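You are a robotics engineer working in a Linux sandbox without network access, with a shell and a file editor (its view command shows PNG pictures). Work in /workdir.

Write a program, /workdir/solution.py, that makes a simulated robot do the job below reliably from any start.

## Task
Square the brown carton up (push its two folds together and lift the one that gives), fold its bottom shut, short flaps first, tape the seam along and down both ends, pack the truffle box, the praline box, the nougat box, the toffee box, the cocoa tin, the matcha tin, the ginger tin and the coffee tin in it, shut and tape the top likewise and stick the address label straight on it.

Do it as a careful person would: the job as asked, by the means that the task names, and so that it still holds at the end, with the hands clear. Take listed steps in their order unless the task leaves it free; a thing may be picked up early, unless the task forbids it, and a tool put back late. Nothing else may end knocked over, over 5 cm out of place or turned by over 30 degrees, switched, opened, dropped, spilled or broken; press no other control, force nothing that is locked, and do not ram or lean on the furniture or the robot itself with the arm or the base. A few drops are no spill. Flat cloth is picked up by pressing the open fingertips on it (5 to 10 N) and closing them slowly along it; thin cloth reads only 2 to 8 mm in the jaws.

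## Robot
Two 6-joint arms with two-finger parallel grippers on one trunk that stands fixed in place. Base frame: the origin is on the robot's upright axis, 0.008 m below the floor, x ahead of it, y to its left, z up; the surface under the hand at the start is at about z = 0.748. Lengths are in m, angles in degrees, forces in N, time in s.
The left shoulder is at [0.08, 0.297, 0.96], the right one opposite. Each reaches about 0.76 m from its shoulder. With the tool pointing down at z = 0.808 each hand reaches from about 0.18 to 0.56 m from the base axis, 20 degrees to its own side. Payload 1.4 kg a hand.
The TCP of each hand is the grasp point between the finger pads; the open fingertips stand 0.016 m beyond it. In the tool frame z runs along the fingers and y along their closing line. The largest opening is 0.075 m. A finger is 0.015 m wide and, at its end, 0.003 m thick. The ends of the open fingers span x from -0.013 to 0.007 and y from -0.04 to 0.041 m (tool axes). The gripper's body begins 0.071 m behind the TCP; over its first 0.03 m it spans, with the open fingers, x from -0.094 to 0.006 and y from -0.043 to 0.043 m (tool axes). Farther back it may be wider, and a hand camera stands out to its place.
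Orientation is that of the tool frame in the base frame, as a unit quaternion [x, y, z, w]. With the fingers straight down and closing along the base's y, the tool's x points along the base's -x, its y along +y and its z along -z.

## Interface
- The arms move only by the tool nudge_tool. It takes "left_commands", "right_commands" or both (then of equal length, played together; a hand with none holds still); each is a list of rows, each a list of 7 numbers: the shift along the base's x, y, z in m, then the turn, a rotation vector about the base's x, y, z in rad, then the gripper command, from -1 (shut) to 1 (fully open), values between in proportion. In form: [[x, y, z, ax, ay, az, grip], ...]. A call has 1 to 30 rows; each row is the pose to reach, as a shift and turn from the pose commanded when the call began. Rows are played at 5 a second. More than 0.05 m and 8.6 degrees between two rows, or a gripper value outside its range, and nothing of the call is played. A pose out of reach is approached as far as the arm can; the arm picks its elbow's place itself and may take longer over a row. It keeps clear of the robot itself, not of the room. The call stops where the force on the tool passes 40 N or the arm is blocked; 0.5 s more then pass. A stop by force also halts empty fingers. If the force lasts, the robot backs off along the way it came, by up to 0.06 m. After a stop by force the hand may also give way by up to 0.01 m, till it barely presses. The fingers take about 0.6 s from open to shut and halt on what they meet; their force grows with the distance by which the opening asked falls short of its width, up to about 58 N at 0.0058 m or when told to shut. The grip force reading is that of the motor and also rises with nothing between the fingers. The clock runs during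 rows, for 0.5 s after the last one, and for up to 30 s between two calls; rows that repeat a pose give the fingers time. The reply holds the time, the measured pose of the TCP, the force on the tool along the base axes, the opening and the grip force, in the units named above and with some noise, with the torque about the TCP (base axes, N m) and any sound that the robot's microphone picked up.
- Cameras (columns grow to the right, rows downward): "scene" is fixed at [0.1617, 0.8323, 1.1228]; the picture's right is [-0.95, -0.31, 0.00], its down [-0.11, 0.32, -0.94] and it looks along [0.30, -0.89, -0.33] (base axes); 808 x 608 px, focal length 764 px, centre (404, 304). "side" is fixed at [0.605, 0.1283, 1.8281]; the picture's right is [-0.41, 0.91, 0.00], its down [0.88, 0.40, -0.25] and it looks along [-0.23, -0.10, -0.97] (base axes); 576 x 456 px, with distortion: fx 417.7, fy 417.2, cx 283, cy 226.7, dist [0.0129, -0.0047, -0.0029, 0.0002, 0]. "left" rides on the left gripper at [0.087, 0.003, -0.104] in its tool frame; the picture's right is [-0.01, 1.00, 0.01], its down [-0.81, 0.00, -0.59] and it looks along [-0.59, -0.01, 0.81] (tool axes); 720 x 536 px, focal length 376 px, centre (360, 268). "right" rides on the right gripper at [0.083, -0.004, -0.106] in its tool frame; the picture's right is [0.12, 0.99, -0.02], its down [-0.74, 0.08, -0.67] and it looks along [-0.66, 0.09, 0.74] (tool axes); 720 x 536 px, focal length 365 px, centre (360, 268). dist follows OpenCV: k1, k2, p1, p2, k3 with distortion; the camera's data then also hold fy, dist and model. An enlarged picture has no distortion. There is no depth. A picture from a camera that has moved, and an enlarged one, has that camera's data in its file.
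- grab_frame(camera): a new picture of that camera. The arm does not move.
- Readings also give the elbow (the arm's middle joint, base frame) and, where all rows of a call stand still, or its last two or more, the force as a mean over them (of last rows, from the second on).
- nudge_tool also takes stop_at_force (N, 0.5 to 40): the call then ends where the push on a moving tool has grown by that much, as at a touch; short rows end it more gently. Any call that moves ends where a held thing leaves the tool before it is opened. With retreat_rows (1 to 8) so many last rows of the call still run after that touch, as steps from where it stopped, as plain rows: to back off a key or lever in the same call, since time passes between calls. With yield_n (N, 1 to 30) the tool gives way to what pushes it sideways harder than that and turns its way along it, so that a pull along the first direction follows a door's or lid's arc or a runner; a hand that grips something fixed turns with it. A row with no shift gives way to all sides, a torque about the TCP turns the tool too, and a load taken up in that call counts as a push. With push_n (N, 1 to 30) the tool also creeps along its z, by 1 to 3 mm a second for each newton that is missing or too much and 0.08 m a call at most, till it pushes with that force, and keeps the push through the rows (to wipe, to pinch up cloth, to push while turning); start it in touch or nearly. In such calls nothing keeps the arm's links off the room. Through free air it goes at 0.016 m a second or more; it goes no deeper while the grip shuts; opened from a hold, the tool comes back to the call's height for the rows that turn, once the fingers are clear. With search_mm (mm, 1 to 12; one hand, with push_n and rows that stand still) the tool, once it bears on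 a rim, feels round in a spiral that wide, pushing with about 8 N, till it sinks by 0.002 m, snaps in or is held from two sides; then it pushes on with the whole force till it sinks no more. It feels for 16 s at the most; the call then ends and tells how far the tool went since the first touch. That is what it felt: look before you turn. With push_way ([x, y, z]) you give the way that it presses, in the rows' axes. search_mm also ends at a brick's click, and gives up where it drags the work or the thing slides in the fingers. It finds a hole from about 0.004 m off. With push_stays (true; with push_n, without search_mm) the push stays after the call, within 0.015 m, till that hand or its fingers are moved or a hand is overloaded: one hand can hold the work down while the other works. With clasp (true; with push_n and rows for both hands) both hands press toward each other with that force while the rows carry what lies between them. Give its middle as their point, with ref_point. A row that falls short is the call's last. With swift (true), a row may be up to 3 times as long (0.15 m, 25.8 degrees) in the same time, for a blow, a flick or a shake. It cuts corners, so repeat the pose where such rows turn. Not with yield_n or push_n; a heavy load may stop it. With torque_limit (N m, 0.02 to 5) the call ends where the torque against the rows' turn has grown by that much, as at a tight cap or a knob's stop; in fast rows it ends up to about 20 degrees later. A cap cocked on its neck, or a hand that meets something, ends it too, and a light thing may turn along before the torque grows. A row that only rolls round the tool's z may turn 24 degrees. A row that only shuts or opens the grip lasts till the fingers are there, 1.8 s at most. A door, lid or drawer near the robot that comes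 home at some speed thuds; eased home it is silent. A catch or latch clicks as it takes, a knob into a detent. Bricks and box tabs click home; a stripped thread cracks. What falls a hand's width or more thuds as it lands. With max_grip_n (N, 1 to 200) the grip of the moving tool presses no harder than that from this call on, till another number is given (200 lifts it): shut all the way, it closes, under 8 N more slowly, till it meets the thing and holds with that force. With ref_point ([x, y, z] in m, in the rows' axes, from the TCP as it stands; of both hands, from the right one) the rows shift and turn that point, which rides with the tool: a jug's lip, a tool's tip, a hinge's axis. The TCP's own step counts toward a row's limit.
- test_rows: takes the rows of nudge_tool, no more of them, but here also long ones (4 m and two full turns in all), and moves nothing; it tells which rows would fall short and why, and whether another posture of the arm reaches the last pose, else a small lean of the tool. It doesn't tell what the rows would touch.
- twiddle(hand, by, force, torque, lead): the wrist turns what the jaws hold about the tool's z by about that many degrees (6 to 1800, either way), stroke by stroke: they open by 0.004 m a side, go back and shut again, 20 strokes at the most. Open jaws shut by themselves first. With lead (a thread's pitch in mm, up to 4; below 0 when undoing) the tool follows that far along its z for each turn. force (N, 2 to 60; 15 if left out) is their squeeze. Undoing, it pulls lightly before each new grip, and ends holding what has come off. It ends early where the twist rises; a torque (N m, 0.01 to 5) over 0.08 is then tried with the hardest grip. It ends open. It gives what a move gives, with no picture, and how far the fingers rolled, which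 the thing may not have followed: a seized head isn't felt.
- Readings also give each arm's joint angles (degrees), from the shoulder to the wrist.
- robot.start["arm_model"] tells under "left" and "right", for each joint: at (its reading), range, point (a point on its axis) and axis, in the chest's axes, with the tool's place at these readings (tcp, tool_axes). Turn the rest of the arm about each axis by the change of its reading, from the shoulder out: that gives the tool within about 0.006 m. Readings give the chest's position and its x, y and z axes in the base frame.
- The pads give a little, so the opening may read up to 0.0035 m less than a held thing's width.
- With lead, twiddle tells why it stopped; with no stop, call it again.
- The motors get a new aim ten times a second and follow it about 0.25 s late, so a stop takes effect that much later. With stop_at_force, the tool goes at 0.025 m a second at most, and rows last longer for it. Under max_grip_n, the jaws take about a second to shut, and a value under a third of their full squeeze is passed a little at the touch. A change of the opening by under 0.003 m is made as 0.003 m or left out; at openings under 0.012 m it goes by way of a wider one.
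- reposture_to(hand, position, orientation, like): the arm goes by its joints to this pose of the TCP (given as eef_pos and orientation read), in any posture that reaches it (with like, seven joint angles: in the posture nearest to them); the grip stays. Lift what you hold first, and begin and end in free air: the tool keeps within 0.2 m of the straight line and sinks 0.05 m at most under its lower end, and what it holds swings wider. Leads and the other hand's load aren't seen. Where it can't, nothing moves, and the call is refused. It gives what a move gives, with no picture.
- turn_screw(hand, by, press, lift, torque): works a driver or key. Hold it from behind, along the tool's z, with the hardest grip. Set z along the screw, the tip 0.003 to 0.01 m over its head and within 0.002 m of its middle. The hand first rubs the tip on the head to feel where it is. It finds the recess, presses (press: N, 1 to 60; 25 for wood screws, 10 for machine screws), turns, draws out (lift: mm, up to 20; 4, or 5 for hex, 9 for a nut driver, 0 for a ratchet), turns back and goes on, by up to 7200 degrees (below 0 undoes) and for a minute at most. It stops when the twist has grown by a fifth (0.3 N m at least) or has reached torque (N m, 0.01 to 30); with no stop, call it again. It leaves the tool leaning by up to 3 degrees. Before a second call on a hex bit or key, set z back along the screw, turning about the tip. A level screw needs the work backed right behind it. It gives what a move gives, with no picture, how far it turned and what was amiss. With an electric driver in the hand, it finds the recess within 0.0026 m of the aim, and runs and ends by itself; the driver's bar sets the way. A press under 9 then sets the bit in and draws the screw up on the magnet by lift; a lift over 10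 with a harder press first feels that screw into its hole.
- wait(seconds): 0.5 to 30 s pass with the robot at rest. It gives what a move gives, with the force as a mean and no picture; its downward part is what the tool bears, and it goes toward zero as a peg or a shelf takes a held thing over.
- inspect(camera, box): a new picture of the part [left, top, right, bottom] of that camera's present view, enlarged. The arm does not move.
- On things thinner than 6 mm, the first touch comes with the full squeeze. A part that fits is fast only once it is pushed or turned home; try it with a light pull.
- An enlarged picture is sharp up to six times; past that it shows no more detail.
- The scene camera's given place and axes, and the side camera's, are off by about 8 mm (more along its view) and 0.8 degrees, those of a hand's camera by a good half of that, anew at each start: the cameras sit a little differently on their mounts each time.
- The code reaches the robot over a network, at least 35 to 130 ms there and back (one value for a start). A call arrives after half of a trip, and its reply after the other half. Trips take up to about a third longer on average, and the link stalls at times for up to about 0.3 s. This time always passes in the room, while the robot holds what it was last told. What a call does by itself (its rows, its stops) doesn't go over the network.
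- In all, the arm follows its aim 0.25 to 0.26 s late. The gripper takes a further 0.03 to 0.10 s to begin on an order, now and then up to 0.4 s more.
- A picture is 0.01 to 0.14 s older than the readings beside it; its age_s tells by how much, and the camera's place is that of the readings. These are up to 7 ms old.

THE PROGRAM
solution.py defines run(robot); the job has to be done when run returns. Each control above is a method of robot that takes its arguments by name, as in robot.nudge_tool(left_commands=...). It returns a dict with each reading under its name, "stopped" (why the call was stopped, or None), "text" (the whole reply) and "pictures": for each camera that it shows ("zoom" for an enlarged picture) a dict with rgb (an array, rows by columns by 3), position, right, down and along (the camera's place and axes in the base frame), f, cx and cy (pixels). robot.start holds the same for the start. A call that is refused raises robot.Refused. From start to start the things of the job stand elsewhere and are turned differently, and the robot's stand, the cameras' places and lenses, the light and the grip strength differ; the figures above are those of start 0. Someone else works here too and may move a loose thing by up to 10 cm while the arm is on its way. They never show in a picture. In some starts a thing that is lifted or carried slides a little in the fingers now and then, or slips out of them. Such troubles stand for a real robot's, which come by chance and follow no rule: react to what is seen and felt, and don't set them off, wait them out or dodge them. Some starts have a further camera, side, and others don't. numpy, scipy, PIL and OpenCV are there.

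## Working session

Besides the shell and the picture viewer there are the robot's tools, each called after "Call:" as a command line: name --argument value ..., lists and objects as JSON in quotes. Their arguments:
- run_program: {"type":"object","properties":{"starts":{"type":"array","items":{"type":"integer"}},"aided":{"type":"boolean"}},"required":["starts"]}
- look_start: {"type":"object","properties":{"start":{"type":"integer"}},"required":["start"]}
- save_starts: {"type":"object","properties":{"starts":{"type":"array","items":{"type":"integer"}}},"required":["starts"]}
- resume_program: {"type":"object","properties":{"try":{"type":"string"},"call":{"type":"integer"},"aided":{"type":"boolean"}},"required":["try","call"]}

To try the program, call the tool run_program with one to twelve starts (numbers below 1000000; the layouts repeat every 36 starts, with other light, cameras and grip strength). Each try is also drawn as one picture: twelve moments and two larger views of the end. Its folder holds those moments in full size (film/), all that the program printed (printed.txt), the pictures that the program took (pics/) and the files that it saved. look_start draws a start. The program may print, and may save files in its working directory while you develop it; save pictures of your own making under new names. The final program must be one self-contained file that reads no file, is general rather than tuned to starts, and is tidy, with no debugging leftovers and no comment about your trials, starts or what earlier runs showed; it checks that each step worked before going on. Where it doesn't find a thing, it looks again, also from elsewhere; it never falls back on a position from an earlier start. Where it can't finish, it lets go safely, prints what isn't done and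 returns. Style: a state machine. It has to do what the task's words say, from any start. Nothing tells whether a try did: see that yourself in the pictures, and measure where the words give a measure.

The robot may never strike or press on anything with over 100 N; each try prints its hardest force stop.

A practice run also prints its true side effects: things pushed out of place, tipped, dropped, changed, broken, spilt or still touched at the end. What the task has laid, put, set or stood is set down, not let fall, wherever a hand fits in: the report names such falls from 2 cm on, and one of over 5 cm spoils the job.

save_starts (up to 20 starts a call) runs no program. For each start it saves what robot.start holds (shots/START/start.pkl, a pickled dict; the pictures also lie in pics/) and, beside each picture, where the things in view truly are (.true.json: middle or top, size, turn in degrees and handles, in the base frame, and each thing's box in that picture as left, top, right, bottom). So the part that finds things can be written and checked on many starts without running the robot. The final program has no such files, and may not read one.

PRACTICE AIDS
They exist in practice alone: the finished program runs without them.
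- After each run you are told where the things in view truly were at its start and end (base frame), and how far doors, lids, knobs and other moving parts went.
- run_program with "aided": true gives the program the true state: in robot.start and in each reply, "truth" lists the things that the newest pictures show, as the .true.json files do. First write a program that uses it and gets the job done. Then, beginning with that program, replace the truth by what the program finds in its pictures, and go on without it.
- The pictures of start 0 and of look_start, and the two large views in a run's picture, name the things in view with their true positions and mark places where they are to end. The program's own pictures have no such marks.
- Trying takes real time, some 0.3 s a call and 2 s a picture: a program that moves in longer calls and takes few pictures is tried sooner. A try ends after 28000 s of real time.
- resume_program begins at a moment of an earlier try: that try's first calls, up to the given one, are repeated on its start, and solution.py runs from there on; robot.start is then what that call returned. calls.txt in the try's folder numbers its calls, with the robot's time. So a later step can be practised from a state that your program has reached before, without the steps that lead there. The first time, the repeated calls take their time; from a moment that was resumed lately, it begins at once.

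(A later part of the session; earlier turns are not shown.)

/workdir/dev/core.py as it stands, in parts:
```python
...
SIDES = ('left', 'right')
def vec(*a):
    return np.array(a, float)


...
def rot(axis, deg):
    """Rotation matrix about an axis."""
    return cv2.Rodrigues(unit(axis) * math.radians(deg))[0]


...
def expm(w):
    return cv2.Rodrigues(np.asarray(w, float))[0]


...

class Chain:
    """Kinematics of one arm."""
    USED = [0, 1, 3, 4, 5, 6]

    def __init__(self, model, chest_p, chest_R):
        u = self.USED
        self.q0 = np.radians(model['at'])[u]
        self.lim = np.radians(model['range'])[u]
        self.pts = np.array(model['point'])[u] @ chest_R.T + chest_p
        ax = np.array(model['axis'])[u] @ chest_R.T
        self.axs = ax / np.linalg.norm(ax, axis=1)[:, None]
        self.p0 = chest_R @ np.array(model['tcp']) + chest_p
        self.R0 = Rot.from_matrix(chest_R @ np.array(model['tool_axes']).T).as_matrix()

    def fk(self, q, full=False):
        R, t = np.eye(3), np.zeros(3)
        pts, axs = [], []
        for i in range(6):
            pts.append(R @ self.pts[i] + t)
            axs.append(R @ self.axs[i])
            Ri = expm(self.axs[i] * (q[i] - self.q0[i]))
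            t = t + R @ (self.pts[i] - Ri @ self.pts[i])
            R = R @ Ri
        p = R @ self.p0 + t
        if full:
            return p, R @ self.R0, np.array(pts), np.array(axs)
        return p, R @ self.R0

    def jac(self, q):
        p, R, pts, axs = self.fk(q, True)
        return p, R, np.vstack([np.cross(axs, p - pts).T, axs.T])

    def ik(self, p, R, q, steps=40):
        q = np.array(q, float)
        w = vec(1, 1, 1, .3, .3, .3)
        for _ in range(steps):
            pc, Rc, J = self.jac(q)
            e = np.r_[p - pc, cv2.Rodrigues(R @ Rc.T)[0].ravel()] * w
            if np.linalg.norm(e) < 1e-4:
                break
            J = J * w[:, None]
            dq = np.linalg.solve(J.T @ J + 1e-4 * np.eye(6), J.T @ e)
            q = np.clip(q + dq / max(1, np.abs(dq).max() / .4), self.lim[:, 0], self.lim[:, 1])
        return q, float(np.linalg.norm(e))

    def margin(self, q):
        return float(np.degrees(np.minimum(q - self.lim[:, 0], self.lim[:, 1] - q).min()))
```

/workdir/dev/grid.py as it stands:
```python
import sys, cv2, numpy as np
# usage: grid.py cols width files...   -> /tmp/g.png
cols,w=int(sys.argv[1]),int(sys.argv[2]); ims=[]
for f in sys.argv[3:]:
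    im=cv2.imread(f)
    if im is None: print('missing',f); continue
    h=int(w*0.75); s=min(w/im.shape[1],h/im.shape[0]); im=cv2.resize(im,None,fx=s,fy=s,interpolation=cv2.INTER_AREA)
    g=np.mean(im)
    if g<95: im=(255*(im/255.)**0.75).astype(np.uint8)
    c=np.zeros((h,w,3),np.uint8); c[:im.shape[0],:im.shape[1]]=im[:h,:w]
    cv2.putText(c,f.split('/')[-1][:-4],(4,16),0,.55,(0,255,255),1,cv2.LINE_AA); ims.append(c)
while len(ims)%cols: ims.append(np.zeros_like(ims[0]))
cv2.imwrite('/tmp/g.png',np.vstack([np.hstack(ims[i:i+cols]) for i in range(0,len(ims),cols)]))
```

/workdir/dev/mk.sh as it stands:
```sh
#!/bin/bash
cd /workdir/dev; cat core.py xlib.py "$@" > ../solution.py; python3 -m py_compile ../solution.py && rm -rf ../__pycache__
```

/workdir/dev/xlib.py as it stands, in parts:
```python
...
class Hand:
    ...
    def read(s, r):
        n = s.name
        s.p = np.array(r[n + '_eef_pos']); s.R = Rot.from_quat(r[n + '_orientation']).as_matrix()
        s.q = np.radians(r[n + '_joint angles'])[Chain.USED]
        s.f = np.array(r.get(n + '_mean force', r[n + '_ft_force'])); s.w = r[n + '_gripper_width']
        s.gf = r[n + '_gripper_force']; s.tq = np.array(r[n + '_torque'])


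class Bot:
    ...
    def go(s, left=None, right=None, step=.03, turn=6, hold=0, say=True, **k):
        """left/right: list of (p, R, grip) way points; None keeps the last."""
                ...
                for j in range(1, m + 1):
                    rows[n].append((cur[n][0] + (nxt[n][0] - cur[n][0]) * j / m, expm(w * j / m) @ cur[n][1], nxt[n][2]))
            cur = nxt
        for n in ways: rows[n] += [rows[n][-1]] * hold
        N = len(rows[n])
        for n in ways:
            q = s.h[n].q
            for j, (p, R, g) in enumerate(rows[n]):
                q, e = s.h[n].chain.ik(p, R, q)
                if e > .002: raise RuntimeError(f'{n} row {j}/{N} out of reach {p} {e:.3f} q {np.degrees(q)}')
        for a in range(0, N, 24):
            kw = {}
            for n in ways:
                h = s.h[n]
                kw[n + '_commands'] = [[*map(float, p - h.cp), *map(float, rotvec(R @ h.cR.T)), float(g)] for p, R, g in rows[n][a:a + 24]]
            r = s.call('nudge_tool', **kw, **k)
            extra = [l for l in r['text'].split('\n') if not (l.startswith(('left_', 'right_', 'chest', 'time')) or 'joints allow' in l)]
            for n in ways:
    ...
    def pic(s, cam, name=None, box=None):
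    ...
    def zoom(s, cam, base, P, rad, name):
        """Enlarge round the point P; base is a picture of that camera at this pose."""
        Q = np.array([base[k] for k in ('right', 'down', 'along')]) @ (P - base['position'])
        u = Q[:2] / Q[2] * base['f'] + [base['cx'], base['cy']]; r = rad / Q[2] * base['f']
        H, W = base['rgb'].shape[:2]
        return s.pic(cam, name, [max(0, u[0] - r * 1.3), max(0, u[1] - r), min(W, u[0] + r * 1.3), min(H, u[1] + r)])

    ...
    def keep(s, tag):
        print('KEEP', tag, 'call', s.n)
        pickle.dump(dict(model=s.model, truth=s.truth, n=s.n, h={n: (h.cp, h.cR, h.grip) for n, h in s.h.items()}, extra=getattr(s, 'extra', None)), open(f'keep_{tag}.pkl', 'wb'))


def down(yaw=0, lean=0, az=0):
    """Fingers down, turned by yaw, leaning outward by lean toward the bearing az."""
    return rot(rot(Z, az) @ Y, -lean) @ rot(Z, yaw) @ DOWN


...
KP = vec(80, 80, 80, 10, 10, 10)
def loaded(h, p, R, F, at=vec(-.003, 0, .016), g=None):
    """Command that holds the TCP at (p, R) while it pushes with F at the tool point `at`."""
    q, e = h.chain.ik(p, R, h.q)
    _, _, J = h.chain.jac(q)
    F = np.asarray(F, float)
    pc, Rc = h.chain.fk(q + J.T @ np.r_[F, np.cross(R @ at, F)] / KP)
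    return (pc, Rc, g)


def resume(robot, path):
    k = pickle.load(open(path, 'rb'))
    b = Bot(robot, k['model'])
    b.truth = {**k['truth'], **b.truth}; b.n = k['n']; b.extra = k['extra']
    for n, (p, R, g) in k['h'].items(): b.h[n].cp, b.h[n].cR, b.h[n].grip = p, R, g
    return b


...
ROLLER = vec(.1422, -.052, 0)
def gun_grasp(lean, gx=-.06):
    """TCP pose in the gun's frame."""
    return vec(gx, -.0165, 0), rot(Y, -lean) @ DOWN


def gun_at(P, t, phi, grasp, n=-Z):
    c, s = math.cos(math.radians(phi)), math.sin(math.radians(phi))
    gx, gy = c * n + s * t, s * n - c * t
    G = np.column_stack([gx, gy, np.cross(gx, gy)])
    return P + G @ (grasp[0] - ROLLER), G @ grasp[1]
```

View /tmp/g.png

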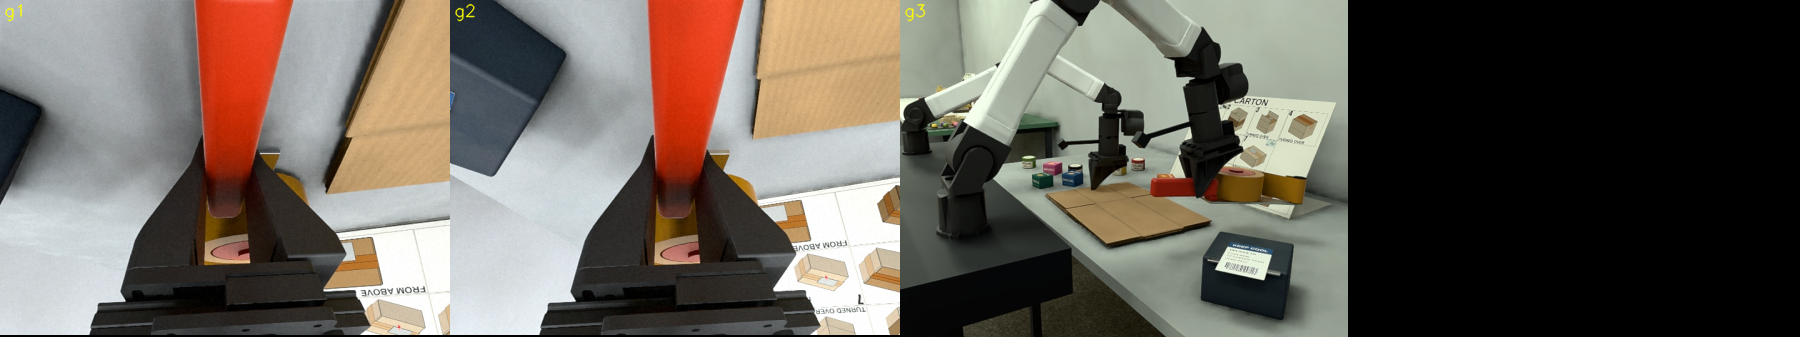

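```bash
cd /workdir/dev
python3 - <<'E'
s=open('core.py').read()
a=s.index("class Chain:")
s=s[:a]+'''class Chain:
    """Kinematics of one arm: base yaw, three pitch joints, wrist yaw, roll."""
    USED = [0, 1, 3, 4, 5, 6]

    def __init__(self, model, chest_p, chest_R):
        u = self.USED
        self.q0 = np.radians(model['at'])[u]
        self.lim = np.radians(model['range'])[u]
        self.pts = np.array(model['point'])[u] @ chest_R.T + chest_p
        ax = np.array(model['axis'])[u] @ chest_R.T
        self.axs = ax / np.linalg.norm(ax, axis=1)[:, None]
        self.p0 = chest_R @ np.array(model['tcp']) + chest_p
        self.R0 = Rot.from_matrix(chest_R @ np.array(model['tool_axes']).T).as_matrix()
        self.level = np.radians([0, 0, 90, 0, 90, 0])
        p, R, pts, axs = self.fk(self.level, True)
        self.base, self.shoulder = pts[0], pts[1]
        self.upper = np.linalg.norm(pts[2] - pts[1])
        self.fore = np.linalg.norm(pts[3] - pts[2])
        self.bend = math.atan2(*(pts[3] - pts[2])[[2, 0]])
        self.neck = pts[4][0] - pts[3][0]
        self.wrist = R.T @ (vec(pts[4][0], pts[5][1], pts[5][2]) - p)
        self.sign = np.sign([axs[0][2], 1, 1, 1, axs[4][2], axs[5][0]])

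    def fk(self, q, full=False):
        R, t = np.eye(3), np.zeros(3)
        pts, axs = [], []
        for i in range(6):
            pts.append(R @ self.pts[i] + t)
            axs.append(R @ self.axs[i])
            Ri = expm(self.axs[i] * (q[i] - self.q0[i]))
            t = t + R @ (self.pts[i] - Ri @ self.pts[i])
            R = R @ Ri
        p = R @ self.p0 + t
        if full:
            return p, R @ self.R0, np.array(pts), np.array(axs)
        return p, R @ self.R0

    def jac(self, q):
        p, R, pts, axs = self.fk(q, True)
        return np.vstack([np.cross(axs, p - pts).T, axs.T])

    def solve(self, p, R):
        """Joint angles for a pose and their margin to the limits in degrees (below 0: out of reach)."""
        w = p + R @ self.wrist - self.base
        turn = math.atan2(w[1], w[0])
        c, s = math.cos(turn), math.sin(turn)
        zx, zy, zz = c * R[0, 2] + s * R[1, 2], c * R[1, 2] - s * R[0, 2], R[2, 2]
        yaw, pitch = math.asin(min(1, max(-1, zy))), math.atan2(-zz, zx)
        roll = math.atan2(c * R[1, 0] - s * R[0, 0], c * R[1, 1] - s * R[0, 1])
        if pitch < -math.pi / 2:
            pitch += 2 * math.pi
        a = math.hypot(w[0], w[1]) - (self.shoulder[0] - self.base[0]) - self.neck * math.cos(pitch)
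        b = w[2] - (self.shoulder[2] - self.base[2]) + self.neck * math.sin(pitch)
        d = math.hypot(a, b)
        k = (d * d - self.upper ** 2 - self.fore ** 2) / (2 * self.upper * self.fore)
        elbow = math.acos(min(1, max(-1, k)))
        lift = math.atan2(a, b) - math.atan2(self.fore * math.sin(elbow), self.upper + self.fore * math.cos(elbow))
        elbow += self.bend - math.pi / 2
        q = self.level + self.sign * vec(turn, lift, elbow, pitch - lift - elbow, yaw, roll)
        margin = math.degrees(np.minimum(q - self.lim[:, 0], self.lim[:, 1] - q).min())
        return q, min(margin, (self.upper + self.fore - d) * 1000)
'''
open('core.py','w').write(s)
s=open('xlib.py').read()
s=s.replace("""                q, e = s.h[n].chain.ik(p, R, q)
                if e > .002: raise RuntimeError(f'{n} row {j}/{N} out of reach {p} {e:.3f} q {np.degrees(q)}')""","""                q, e = s.h[n].chain.solve(p, R)
                if e < -.5: raise RuntimeError(f'{n} row {j}/{N} out of reach {p} {e:.1f} q {np.round(np.degrees(q))}')""")
s=s.replace("""    q, e = h.chain.ik(p, R, h.q)
    _, _, J = h.chain.jac(q)""","""    q, e = h.chain.solve(p, R)
    J = h.chain.jac(q)""")
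s+='''

def jway(h, *poses, g=None):
    """Way points that interpolate the joints."""
    q0 = h.chain.solve(h.cp, h.cR)[0]; out = []
    for ps in poses:
        q1, m = h.chain.solve(ps[0], ps[1])
        if m < 0: raise RuntimeError(f'jway {ps[0]} q {np.round(np.degrees(q1))} {m}')
        n = int(np.degrees(np.abs(q1 - q0).max()) / 4) + 1
        out += [(*h.chain.fk(q0 + (q1 - q0) * i / n), ps[2] if len(ps) > 2 else g) for i in range(1, n + 1)]
        q0 = q1
    return out
'''
open('xlib.py','w').write(s)
E
cat > t3.py <<'E'
from core import *
import pickle,time
exec(open('xlib.py').read())
s=pickle.load(open('../shots/0/start.pkl','rb'))
ch={h:Chain(s['arm_model'][h],vec(0,0,.96),np.eye(3)) for h in SIDES}
if __name__=='__main__':
  rng=np.random.default_rng(0)
  for h,c in ch.items():
    E=[]
    for i in range(300):
        q=np.radians([rng.uniform(-60,60),rng.uniform(0,60),rng.uniform(30,120),rng.uniform(-40,60),rng.uniform(10,170),rng.uniform(-110,110)])
        p,R=c.fk(q); q2,m=c.solve(p,R); E.append(np.degrees(np.abs(q2-q)).max())
    print(h,np.percentile(E,[50,90,100]))
  gr=gun_grasp(20,-.065)
  for az in (0,20,40):
    for phi in (-60,-40,-20,0,20,40,60):
        q,m=ch['right'].solve(*gun_at(vec(.52,-.1,.755),-rot(Z,az)@X,phi,gr)); print(az,phi,np.round(np.degrees(q)),round(m))
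E
python3 t3.py
```

```text
left [0.0215 0.0423 0.101 ]
right [0.013  0.0276 0.0597]
0 -60 [  6.  35. 148. -70.  25.  97.] 18
0 -40 [  5.  26. 130. -25.  23.  99.] 19
0 -20 [  4.  35. 102.  14.  22. 100.] 18
0 0 [  3.  56.  61.  54.  20. 100.] 18
0 20 [ 3. 83. 14. 95. 19. 98.] -53
0 40 [  3.  90.  14. 111.  18.  96.] -136
0 60 [  2.  97.  14. 126.  18.  94.] -201
20 -60 [ -3.  47. 102.  62.  11.  -3.] 9
20 -40 [-0. 48. 84. 72. 17. 23.] 15
20 -20 [ 3. 66. 43. 98. 21. 40.] -10
20 0 [  5.  82.  14. 119.  25.  53.] -66
20 20 [  7.  86.  14. 125.  27.  63.] -144
20 40 [  8.  91.  14. 132.  29.  71.] -212
20 60 [  9.  97.  14. 139.  30.  79.] -265
40 -60 [ -6.  76.  51. 123.  30. -44.] -35
40 -40 [ -1.  87.  14. 139.  31. -15.] -51
40 -20 [  4.  84.  14. 137.  34.   9.] -66
40 0 [  9.  85.  14. 137.  37.  29.] -131
40 20 [ 12.  88.  14. 138.  39.  46.] -197
40 40 [ 14.  92.  14. 141.  41.  60.] -255
40 60 [ 16.  97.  14. 144.  43.  72.] -302
```

```bash
cd /workdir/dev && cat > e10.py <<'E'

def run(robot):
    b=resume(robot,'/workdir/runs/013_start6/keep_held.pkl'); zt=.731
    sc=b.pic('scene'); gr=gun_grasp(20,-.065); h=b.Rh
    t=-X
    P=vec(.53,-.10,zt+.012+.0115)
    b.go(right=jway(h,gun_at(P+Z*.07,t,-20,gr)),hold=2)
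    b.pic('scene','g4'); print(b.last.get('red tape gun'), np.degrees(b.Rh.q))
    b.keep('over')
    for dz in (.02,0,-.02):
        b.go(right=[gun_at(P+Z*dz,t,-20,gr)],hold=3,step=.005)
    b.zoom('scene',sc,P+t*.05,.09,'z0')
    b.keep('touch')
    for s in (.04,.10):
        b.go(right=[gun_at(P-Z*.02+t*s,t,-20,gr)],hold=3,step=.005)
        b.zoom('scene',sc,P+t*.05,.09,f'z{s}')
    b.keep('rolled')
    b.go(right=[gun_at(P+Z*.04+t*s,t,-20,gr)],hold=3,step=.005)
    b.zoom('scene',sc,P+t*.05,.09,f'up')
    b.pic('right','g5')
E
./mk.sh e10.py; cat > v.sh <<'E'
#!/bin/bash
cd /workdir/runs; cd $(ls -d * | tail -1); c=$1; w=$2; shift; shift; python3 ../../dev/grid.py $c $w $(for f in "$@"; do echo $f.png; done) 2>/dev/null
E
chmod +x v.sh
```

```text
(no output)
```

Call:
resume_program --try "runs/013_start6" --call 16 --aided true

```text
start 6: the program ran to its end; ended at 41 s after 15 calls; force stops 0; side effects: order carton left is still touched; order gun is still touched; picture: runs/014_start6/film.png
truly, at the start (base frame, m): brown carton middle [0.475, 0.042, 0.732], turned -93.0 degrees; truffle box middle [0.379, 0.253, 0.749], turned 99.0 degrees; brown carton inside top [0.43, 0.044, 0.814], turned -93.0 degrees; praline box middle [0.463, 0.225, 0.749], turned 119.0 degrees; nougat box middle [0.461, 0.377, 0.749], turned 124.0 degrees; toffee box middle [0.684, 0.054, 0.749], turned 64.0 degrees; cocoa tin middle [0.732, 0.276, 0.749], turned -48.0 degrees; matcha tin middle [0.421, 0.498, 0.749], turned -51.0 degrees; ginger tin middle [0.646, 0.256, 0.749], turned -78.0 degrees; coffee tin middle [0.509, 0.304, 0.749], turned 39.0 degrees; address label middle [0.41, -0.497, 0.806], turned -57.0 degrees; brown carton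 back bottom flap middle [0.375, -0.113, 0.742], turned to 0.0 degrees (shut 90.0, open 0.0); brown carton front bottom flap middle [0.383, 0.046, 0.732], turned to 0.0 degrees (shut 90.0, open 0.0); brown carton right bottom flap middle [0.377, -0.148, 0.735], turned to -0.0 degrees (shut 90.0, open 0.0); brown carton left bottom flap middle [0.389, 0.081, 0.739], turned to 0.0 degrees (shut 90.0, open 0.0); brown carton back wall middle [0.467, -0.118, 0.742], turned to 178.0 degrees (shut 90.0, open 0.0)
truly, at the end (base frame, m): brown carton middle [0.475, 0.042, 0.732], turned -93.0 degrees; truffle box middle [0.379, 0.253, 0.749], turned 99.0 degrees; brown carton inside top [0.43, 0.044, 0.814], turned -93.0 degrees; praline box middle [0.463, 0.225, 0.749], turned 119.0 degrees; nougat box middle [0.461, 0.377, 0.749], turned 124.0 degrees; toffee box middle [0.684, 0.054, 0.749], turned 64.0 degrees; cocoa tin middle [0.732, 0.276, 0.749], turned -48.0 degrees; matcha tin middle [0.421, 0.498, 0.749], turned -51.0 degrees; ginger tin middle [0.646, 0.256, 0.749], turned -78.0 degrees; coffee tin middle [0.509, 0.304, 0.749], turned 39.0 degrees; address label middle [0.41, -0.497, 0.806], turned -57.0 degrees; brown carton left wall middle [0.476, 0.077, 0.739], turned to 2.0 degrees (shut 90.0, open 0.0); red tape gun middle [0.425, -0.113, 0.91], turned -34.0 degrees; brown carton left bottom flap middle [0.389, 0.081, 0.739], turned to 0.0 degrees (shut 90.0, open 0.0); brown carton left top flap middle [0.564, 0.073, 0.739], turned to 0.0 degrees (shut 90.0, open 0.0); brown carton front bottom flap middle [0.383, 0.046, 0.732], turned to 0.0 degrees (shut 90.0, open 0.0)
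truly, parts that move: brown carton back bottom flap turns from 90 (shut) to 0 (open) degrees: 0 at the start, 0 to 0 on the way, 0 at the end; brown carton front bottom flap turns from 90 (shut) to 0 (open) degrees: 0 at the start, 0 to 0 on the way, 0 at the end; brown carton right bottom flap turns from 90 (shut) to 0 (open) degrees: -0 at the start, -0 to -0 on the way, -0 at the end; brown carton left bottom flap turns from 90 (shut) to 0 (open) degrees: 0 at the start, 0 to 0 on the way, 0 at the end; brown carton back wall turns from 90 (shut) to 0 (open) degrees: 178 at the start, 178 to 178 on the way, 178 at the end; brown carton right wall turns from 90 (shut) to 0 (open) degrees: 2 at the start, 2 to 2 on the way, 2 at the end; brown carton left wall turns from 90 (shut) to 0 (open) degrees: 2 at the start, 2 to 2 on the way, 2 at the end; brown carton left top flap turns from 90 (shut) to 0 (open) degrees: 0 at the start, 0 to 0 on the way, 0 at the end
#19 r [ 0.4934 -0.1032  1.0043] e [  1  -3 -27] F [-1.1 -0.2 -4.3] w21.8
{'name': 'red tape gun', 'centre': [0.529, -0.115, 0.936], 'size': [0.307, 0.125, 0.058], 'yaw': -37.0, 'tilt': 82, 'foot_top_z': [0.771, 1.101], 'handles': [[0.495, -0.102, 1.024]]} [ 3.7 31.6 92.5 31.6 25.1 99.9]
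KEEP over call 20
#21 r [ 0.4948 -0.1015  0.9716] e [  2  -2 -10] F [ 0.2 -0.6 -0.6] w21.8
#22 r [ 0.4933 -0.0999  0.9698] e [1 0 8] F [ 0.2 -0.7  2.8] w21.8
#23 r [ 0.493  -0.0995  0.9668] e [ 1  1 25] F [-1.6 -0.5  5.2] w21.8
KEEP touch call 24
#25 r [ 0.4576 -0.101   0.9643] e [ 5 -1 23] F [ 2.7 -1.   3.8] w21.8
#27 r [ 0.3978 -0.0993  0.9635] e [ 5  1 22] F [ 3.2 -0.4  2.9] w21.8
KEEP rolled call 28
#29 r [ 0.39   -0.1021  0.9785] e [ -2  -2 -23] F [-1.4  0.7 -5.5] w21.8
```

```bash
/workdir/dev/v.sh 3 480 g4 z0 z0.04 z0.1 up g5
```

```text
(no output)
```

View /tmp/g.png

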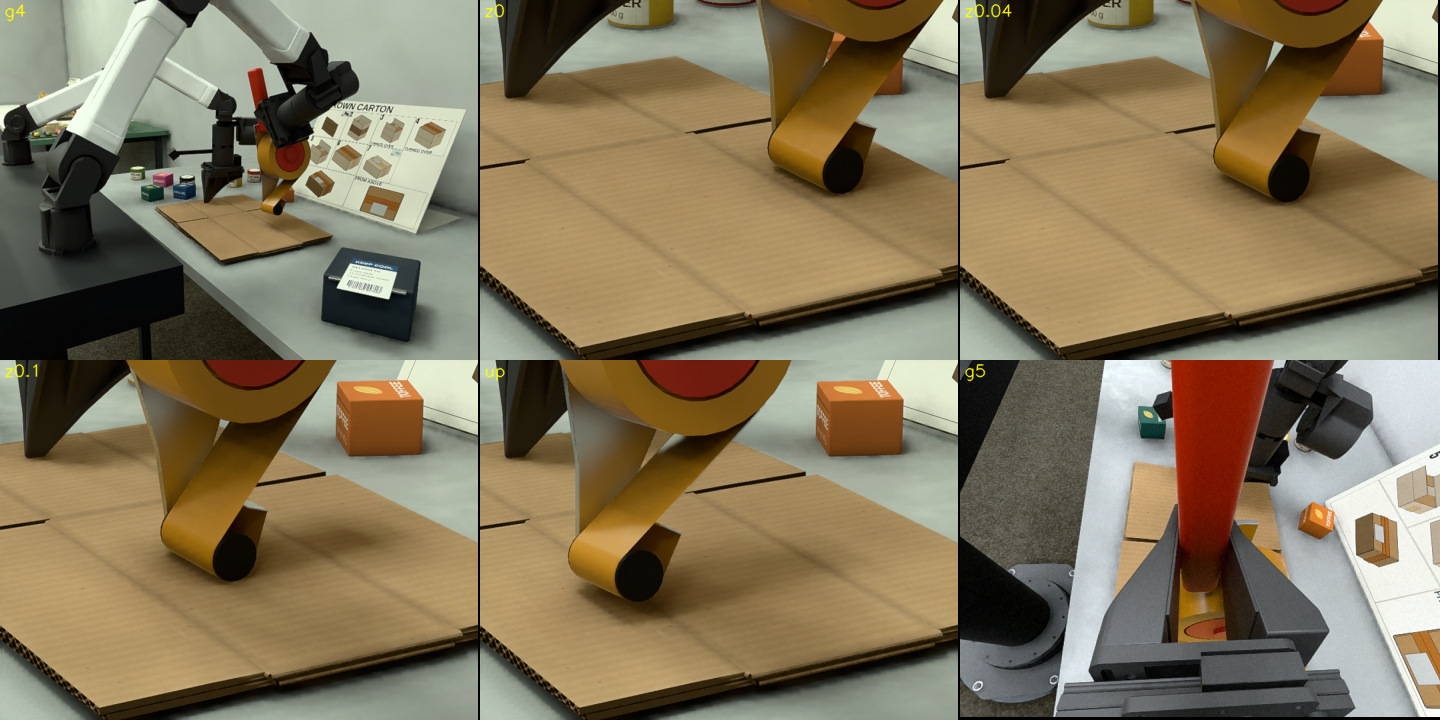

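```bash
cd /workdir/dev && cat >> xlib.py <<'E'


def gun_cmd(h, P, t, phi, gr, F=vec(0, 0, 0), n=-Z, fix=np.eye(3)):
    """Command that holds the roller at P, pushing with F there, and bears the gun's weight."""
    p, R = gun_at(P, t, phi, (gr[0], fix @ gr[1]), n)
    G = R @ (fix @ gr[1]).T
    com = P + G @ (vec(.015, 0, 0) - ROLLER); W = vec(0, 0, 4.4)
    q, e = h.chain.solve(p, R)
    if e < 0: raise RuntimeError(f'gun pose {np.round(np.degrees(q))} {e}')
    return h.chain.fk(q + h.chain.jac(q).T @ np.r_[F + W, np.cross(P - p, F) + np.cross(com - p, W)] / KP)
E
cat > e11.py <<'E'

def run(robot):
    b=resume(robot,'/workdir/runs/014_start6/keep_over.pkl'); zt=.731
    sc=b.pic('scene'); gr=gun_grasp(20,-.065); h=b.Rh
    t=-X
    P=vec(.45,-.10,zt+.012+.0115)
    def st(tag):
        b.zoom('scene',sc,P+t*.04,.07,tag); g=b.last.get('red tape gun'); print(tag,g and (g['centre'],g['yaw'],g['tilt']))
    b.go(right=jway(h,gun_cmd(h,P+Z*.03,t,0,gr)),hold=2); st('a')
    b.go(right=[gun_cmd(h,P,t,0,gr,-Z*4),gun_cmd(h,P,t,0,gr,-Z*15)],hold=4,step=.005); st('b')
    b.go(right=[gun_cmd(h,P+t*.05,t,0,gr,-Z*15+t*2)],hold=2,step=.005); st('c')
    b.go(right=[gun_cmd(h,P+t*.09,t,0,gr,-Z*4)],hold=2,step=.005)
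    P=vec(.33,-.10,P[2])
    for phi in (15,25,35,42):
        try: b.go(right=[gun_cmd(h,P,t,phi,gr,-Z*8)],hold=3,step=.005,turn=2); st(f'p{phi}')
        except RuntimeError as e: print(e)
E
./mk.sh e11.py
```

```text
(no output)
```

Call:
resume_program --try "runs/014_start6" --call 20 --aided true

```text
start 6: the program ran to its end; ended at 52 s after 17 calls; force stops 0; side effects: order carton left is still touched; order gun is still touched; picture: runs/015_start6/film.png
truly, at the start (base frame, m): brown carton middle [0.475, 0.042, 0.732], turned -93.0 degrees; truffle box middle [0.379, 0.253, 0.749], turned 99.0 degrees; brown carton inside top [0.43, 0.044, 0.814], turned -93.0 degrees; praline box middle [0.463, 0.225, 0.749], turned 119.0 degrees; nougat box middle [0.461, 0.377, 0.749], turned 124.0 degrees; toffee box middle [0.684, 0.054, 0.749], turned 64.0 degrees; cocoa tin middle [0.732, 0.276, 0.749], turned -48.0 degrees; matcha tin middle [0.421, 0.498, 0.749], turned -51.0 degrees; ginger tin middle [0.646, 0.256, 0.749], turned -78.0 degrees; coffee tin middle [0.509, 0.304, 0.749], turned 39.0 degrees; address label middle [0.41, -0.497, 0.806], turned -57.0 degrees; brown carton back bottom flap middle [0.375, -0.113, 0.742], turned to 0.0 degrees (shut 90.0, open 0.0); brown carton front bottom flap middle [0.383, 0.046, 0.732], turned to 0.0 degrees (shut 90.0, open 0.0); brown carton right bottom flap middle [0.377, -0.148, 0.735], turned to -0.0 degrees (shut 90.0, open 0.0); brown carton left bottom flap middle [0.389, 0.081, 0.739], turned to 0.0 degrees (shut 90.0, open 0.0); brown carton back wall middle [0.467, -0.118, 0.742], turned to 178.0 degrees (shut 90.0, open 0.0)
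truly, at the end (base frame, m): brown carton middle [0.475, 0.042, 0.732], turned -93.0 degrees; truffle box middle [0.379, 0.253, 0.749], turned 99.0 degrees; brown carton inside top [0.43, 0.044, 0.814], turned -93.0 degrees; praline box middle [0.463, 0.225, 0.749], turned 119.0 degrees; nougat box middle [0.461, 0.377, 0.749], turned 124.0 degrees; toffee box middle [0.684, 0.054, 0.749], turned 64.0 degrees; cocoa tin middle [0.732, 0.276, 0.749], turned -48.0 degrees; matcha tin middle [0.421, 0.498, 0.749], turned -51.0 degrees; ginger tin middle [0.646, 0.256, 0.749], turned -78.0 degrees; coffee tin middle [0.509, 0.304, 0.749], turned 39.0 degrees; address label middle [0.41, -0.497, 0.806], turned -57.0 degrees; brown carton left wall middle [0.476, 0.077, 0.739], turned to 2.0 degrees (shut 90.0, open 0.0); red tape gun middle [0.476, -0.101, 0.832], turned -175.0 degrees; brown carton left bottom flap middle [0.389, 0.081, 0.739], turned to 0.0 degrees (shut 90.0, open 0.0); brown carton left top flap middle [0.564, 0.073, 0.739], turned to 0.0 degrees (shut 90.0, open 0.0); brown carton front bottom flap middle [0.384, 0.046, 0.732], turned to 0.0 degrees (shut 90.0, open 0.0)
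truly, parts that move: brown carton back bottom flap turns from 90 (shut) to 0 (open) degrees: 0 at the start, 0 to 0 on the way, 0 at the end; brown carton front bottom flap turns from 90 (shut) to 0 (open) degrees: 0 at the start, 0 to 0 on the way, 0 at the end; brown carton right bottom flap turns from 90 (shut) to 0 (open) degrees: -0 at the start, -0 to -0 on the way, -0 at the end; brown carton left bottom flap turns from 90 (shut) to 0 (open) degrees: 0 at the start, 0 to 0 on the way, 0 at the end; brown carton back wall turns from 90 (shut) to 0 (open) degrees: 178 at the start, 178 to 178 on the way, 178 at the end; brown carton left wall turns from 90 (shut) to 0 (open) degrees: 2 at the start, 2 to 2 on the way, 2 at the end; brown carton left top flap turns from 90 (shut) to 0 (open) degrees: 0 at the start, 0 to 0 on the way, 0 at the end
#22 r [ 0.4852 -0.1006  0.9937] e [  0  -1 -25] F [-4.   1.3 -4.4] w21.8
a ([0.505, -0.108, 0.92], -129.0, 86)
#25 r [ 0.4867 -0.1005  0.9621] e [ 2  5 56] F [ 0.2  0.  10.7] w21.8
b ([0.505, -0.108, 0.894], -136.0, 86)
#27 r [ 0.4272 -0.1003  0.9522] e [ 2  4 45] F [ 3.5 -1.  10. ] w21.8
c ([0.435, -0.107, 0.882], -165.0, 86)
#29 r [ 0.3951 -0.1003  0.9635] e [-2 -1 -2] F [ 2.7 -1.9  0. ] w21.8
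#30 r [ 0.4149 -0.1004  0.9321] e [-6  1  0] F [-2.9  0.6  1.7] w21.8
p15 ([0.414, -0.109, 0.86], -162.0, 84)
#32 r [ 0.4459 -0.0992  0.9172] e [-7  2  3] F [-5.1  1.4  2.6] w21.8
p25 ([0.433, -0.108, 0.847], -166.0, 83)
#34 r [ 0.4754 -0.0995  0.9008] e [-5  1 10] F [-5.3  1.   3.8] w21.8
p35 ([0.453, -0.107, 0.834], -170.0, 85)
#36 r [ 0.5007 -0.0982  0.8964] e [ 3  2 24] F [-4.4  1.2  5.9] w21.8
p42 ([0.476, -0.101, 0.832], -175.0, 88)
```

```bash
/workdir/dev/v.sh 3 400 a b c p15 p25 p35
```

```text
(no output)
```

View /tmp/g.png

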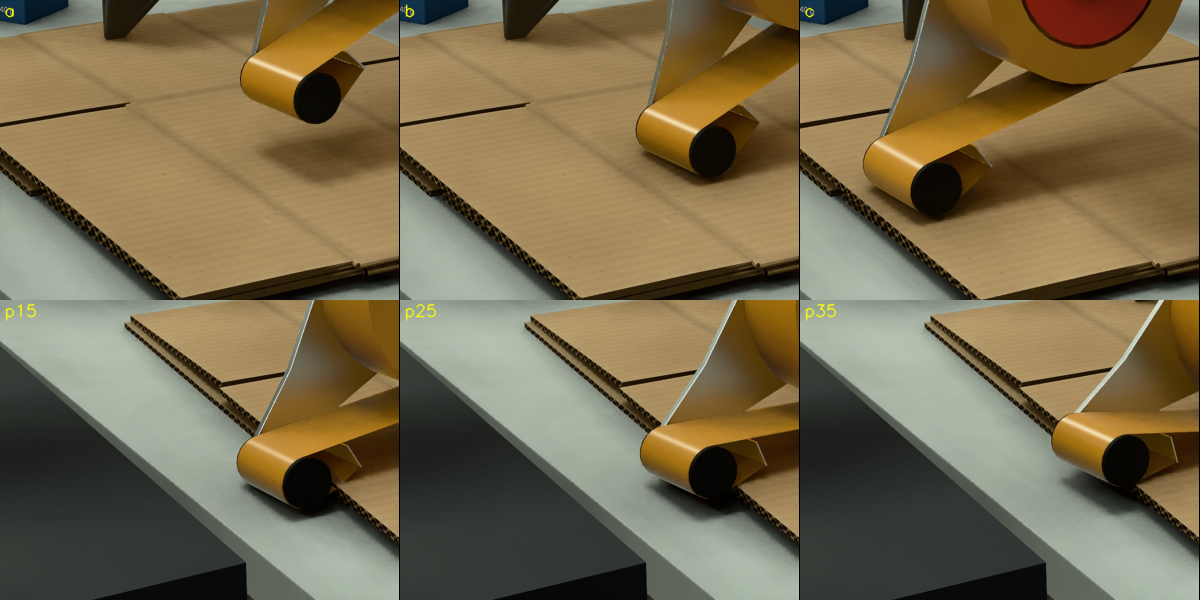

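```bash
cd /workdir; ls dev runs; cat dev/core.py
```

```text
dev:
core.py
e1.py
e10.py
e11.py
e2.py
e3.py
e4.py
e5.py
e6.py
e7.py
e8.py
e9.py
grid.py
mk.sh
t1.py
t2.py
t3.py
v.sh
xlib.py

runs:
002_start1
004_start1
005_start0
006_start0
007_start0
008_start0
009_start0
010_start0
011_start0
012_start0
013_start6
014_start6
015_start6
import math
import numpy as np
import cv2
from scipy.spatial.transform import Rotation as Rot

X, Y, Z = np.eye(3)
SIDES = ('left', 'right')


def vec(*a):
    return np.array(a, float)


def unit(v):
    v = np.asarray(v, float)
    return v / np.linalg.norm(v)


def rot(axis, deg):
    """Rotation matrix about an axis."""
    return cv2.Rodrigues(unit(axis) * math.radians(deg))[0]


def rotvec(R):
    return Rot.from_matrix(R).as_rotvec()


def expm(w):
    return cv2.Rodrigues(np.asarray(w, float))[0]


def frame(z, x):
    """Tool axes with the fingers along z and the camera side toward x."""
    z = unit(z)
    x = unit(x - z * np.dot(x, z))
    return np.column_stack([x, np.cross(z, x), z])


DOWN = frame(-Z, -X)


class Chain:
    """Kinematics of one arm: base yaw, three pitch joints, wrist yaw, roll."""
    USED = [0, 1, 3, 4, 5, 6]

    def __init__(self, model, chest_p, chest_R):
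        u = self.USED
        self.q0 = np.radians(model['at'])[u]
        self.lim = np.radians(model['range'])[u]
        self.pts = np.array(model['point'])[u] @ chest_R.T + chest_p
        ax = np.array(model['axis'])[u] @ chest_R.T
        self.axs = ax / np.linalg.norm(ax, axis=1)[:, None]
        self.p0 = chest_R @ np.array(model['tcp']) + chest_p
        self.R0 = Rot.from_matrix(chest_R @ np.array(model['tool_axes']).T).as_matrix()
        self.level = np.radians([0, 0, 90, 0, 90, 0])
        p, R, pts, axs = self.fk(self.level, True)
        self.base, self.shoulder = pts[0], pts[1]
        self.upper = np.linalg.norm(pts[2] - pts[1])
        self.fore = np.linalg.norm(pts[3] - pts[2])
        self.bend = math.atan2(*(pts[3] - pts[2])[[2, 0]])
        self.neck = pts[4][0] - pts[3][0]
        self.wrist = R.T @ (vec(pts[4][0], pts[5][1], pts[5][2]) - p)
        self.sign = np.sign([axs[0][2], 1, 1, 1, axs[4][2], axs[5][0]])

    def fk(self, q, full=False):
        R, t = np.eye(3), np.zeros(3)
        pts, axs = [], []
        for i in range(6):
            pts.append(R @ self.pts[i] + t)
            axs.append(R @ self.axs[i])
            Ri = expm(self.axs[i] * (q[i] - self.q0[i]))
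            t = t + R @ (self.pts[i] - Ri @ self.pts[i])
            R = R @ Ri
        p = R @ self.p0 + t
        if full:
            return p, R @ self.R0, np.array(pts), np.array(axs)
        return p, R @ self.R0

    def jac(self, q):
        p, R, pts, axs = self.fk(q, True)
        return np.vstack([np.cross(axs, p - pts).T, axs.T])

    def solve(self, p, R):
        """Joint angles for a pose and their margin to the limits in degrees (below 0: out of reach)."""
        w = p + R @ self.wrist - self.base
        turn = math.atan2(w[1], w[0])
        c, s = math.cos(turn), math.sin(turn)
        zx, zy, zz = c * R[0, 2] + s * R[1, 2], c * R[1, 2] - s * R[0, 2], R[2, 2]
        yaw, pitch = math.asin(min(1, max(-1, zy))), math.atan2(-zz, zx)
        roll = math.atan2(c * R[1, 0] - s * R[0, 0], c * R[1, 1] - s * R[0, 1])
        if pitch < -math.pi / 2:
            pitch += 2 * math.pi
        a = math.hypot(w[0], w[1]) - (self.shoulder[0] - self.base[0]) - self.neck * math.cos(pitch)
        b = w[2] - (self.shoulder[2] - self.base[2]) + self.neck * math.sin(pitch)
        d = math.hypot(a, b)
        k = (d * d - self.upper ** 2 - self.fore ** 2) / (2 * self.upper * self.fore)
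        elbow = math.acos(min(1, max(-1, k)))
        lift = math.atan2(a, b) - math.atan2(self.fore * math.sin(elbow), self.upper + self.fore * math.cos(elbow))
        elbow += self.bend - math.pi / 2
        q = self.level + self.sign * vec(turn, lift, elbow, pitch - lift - elbow, yaw, roll)
        margin = math.degrees(np.minimum(q - self.lim[:, 0], self.lim[:, 1] - q).min())
        return q, min(margin, (self.upper + self.fore - d) * 1000)
```

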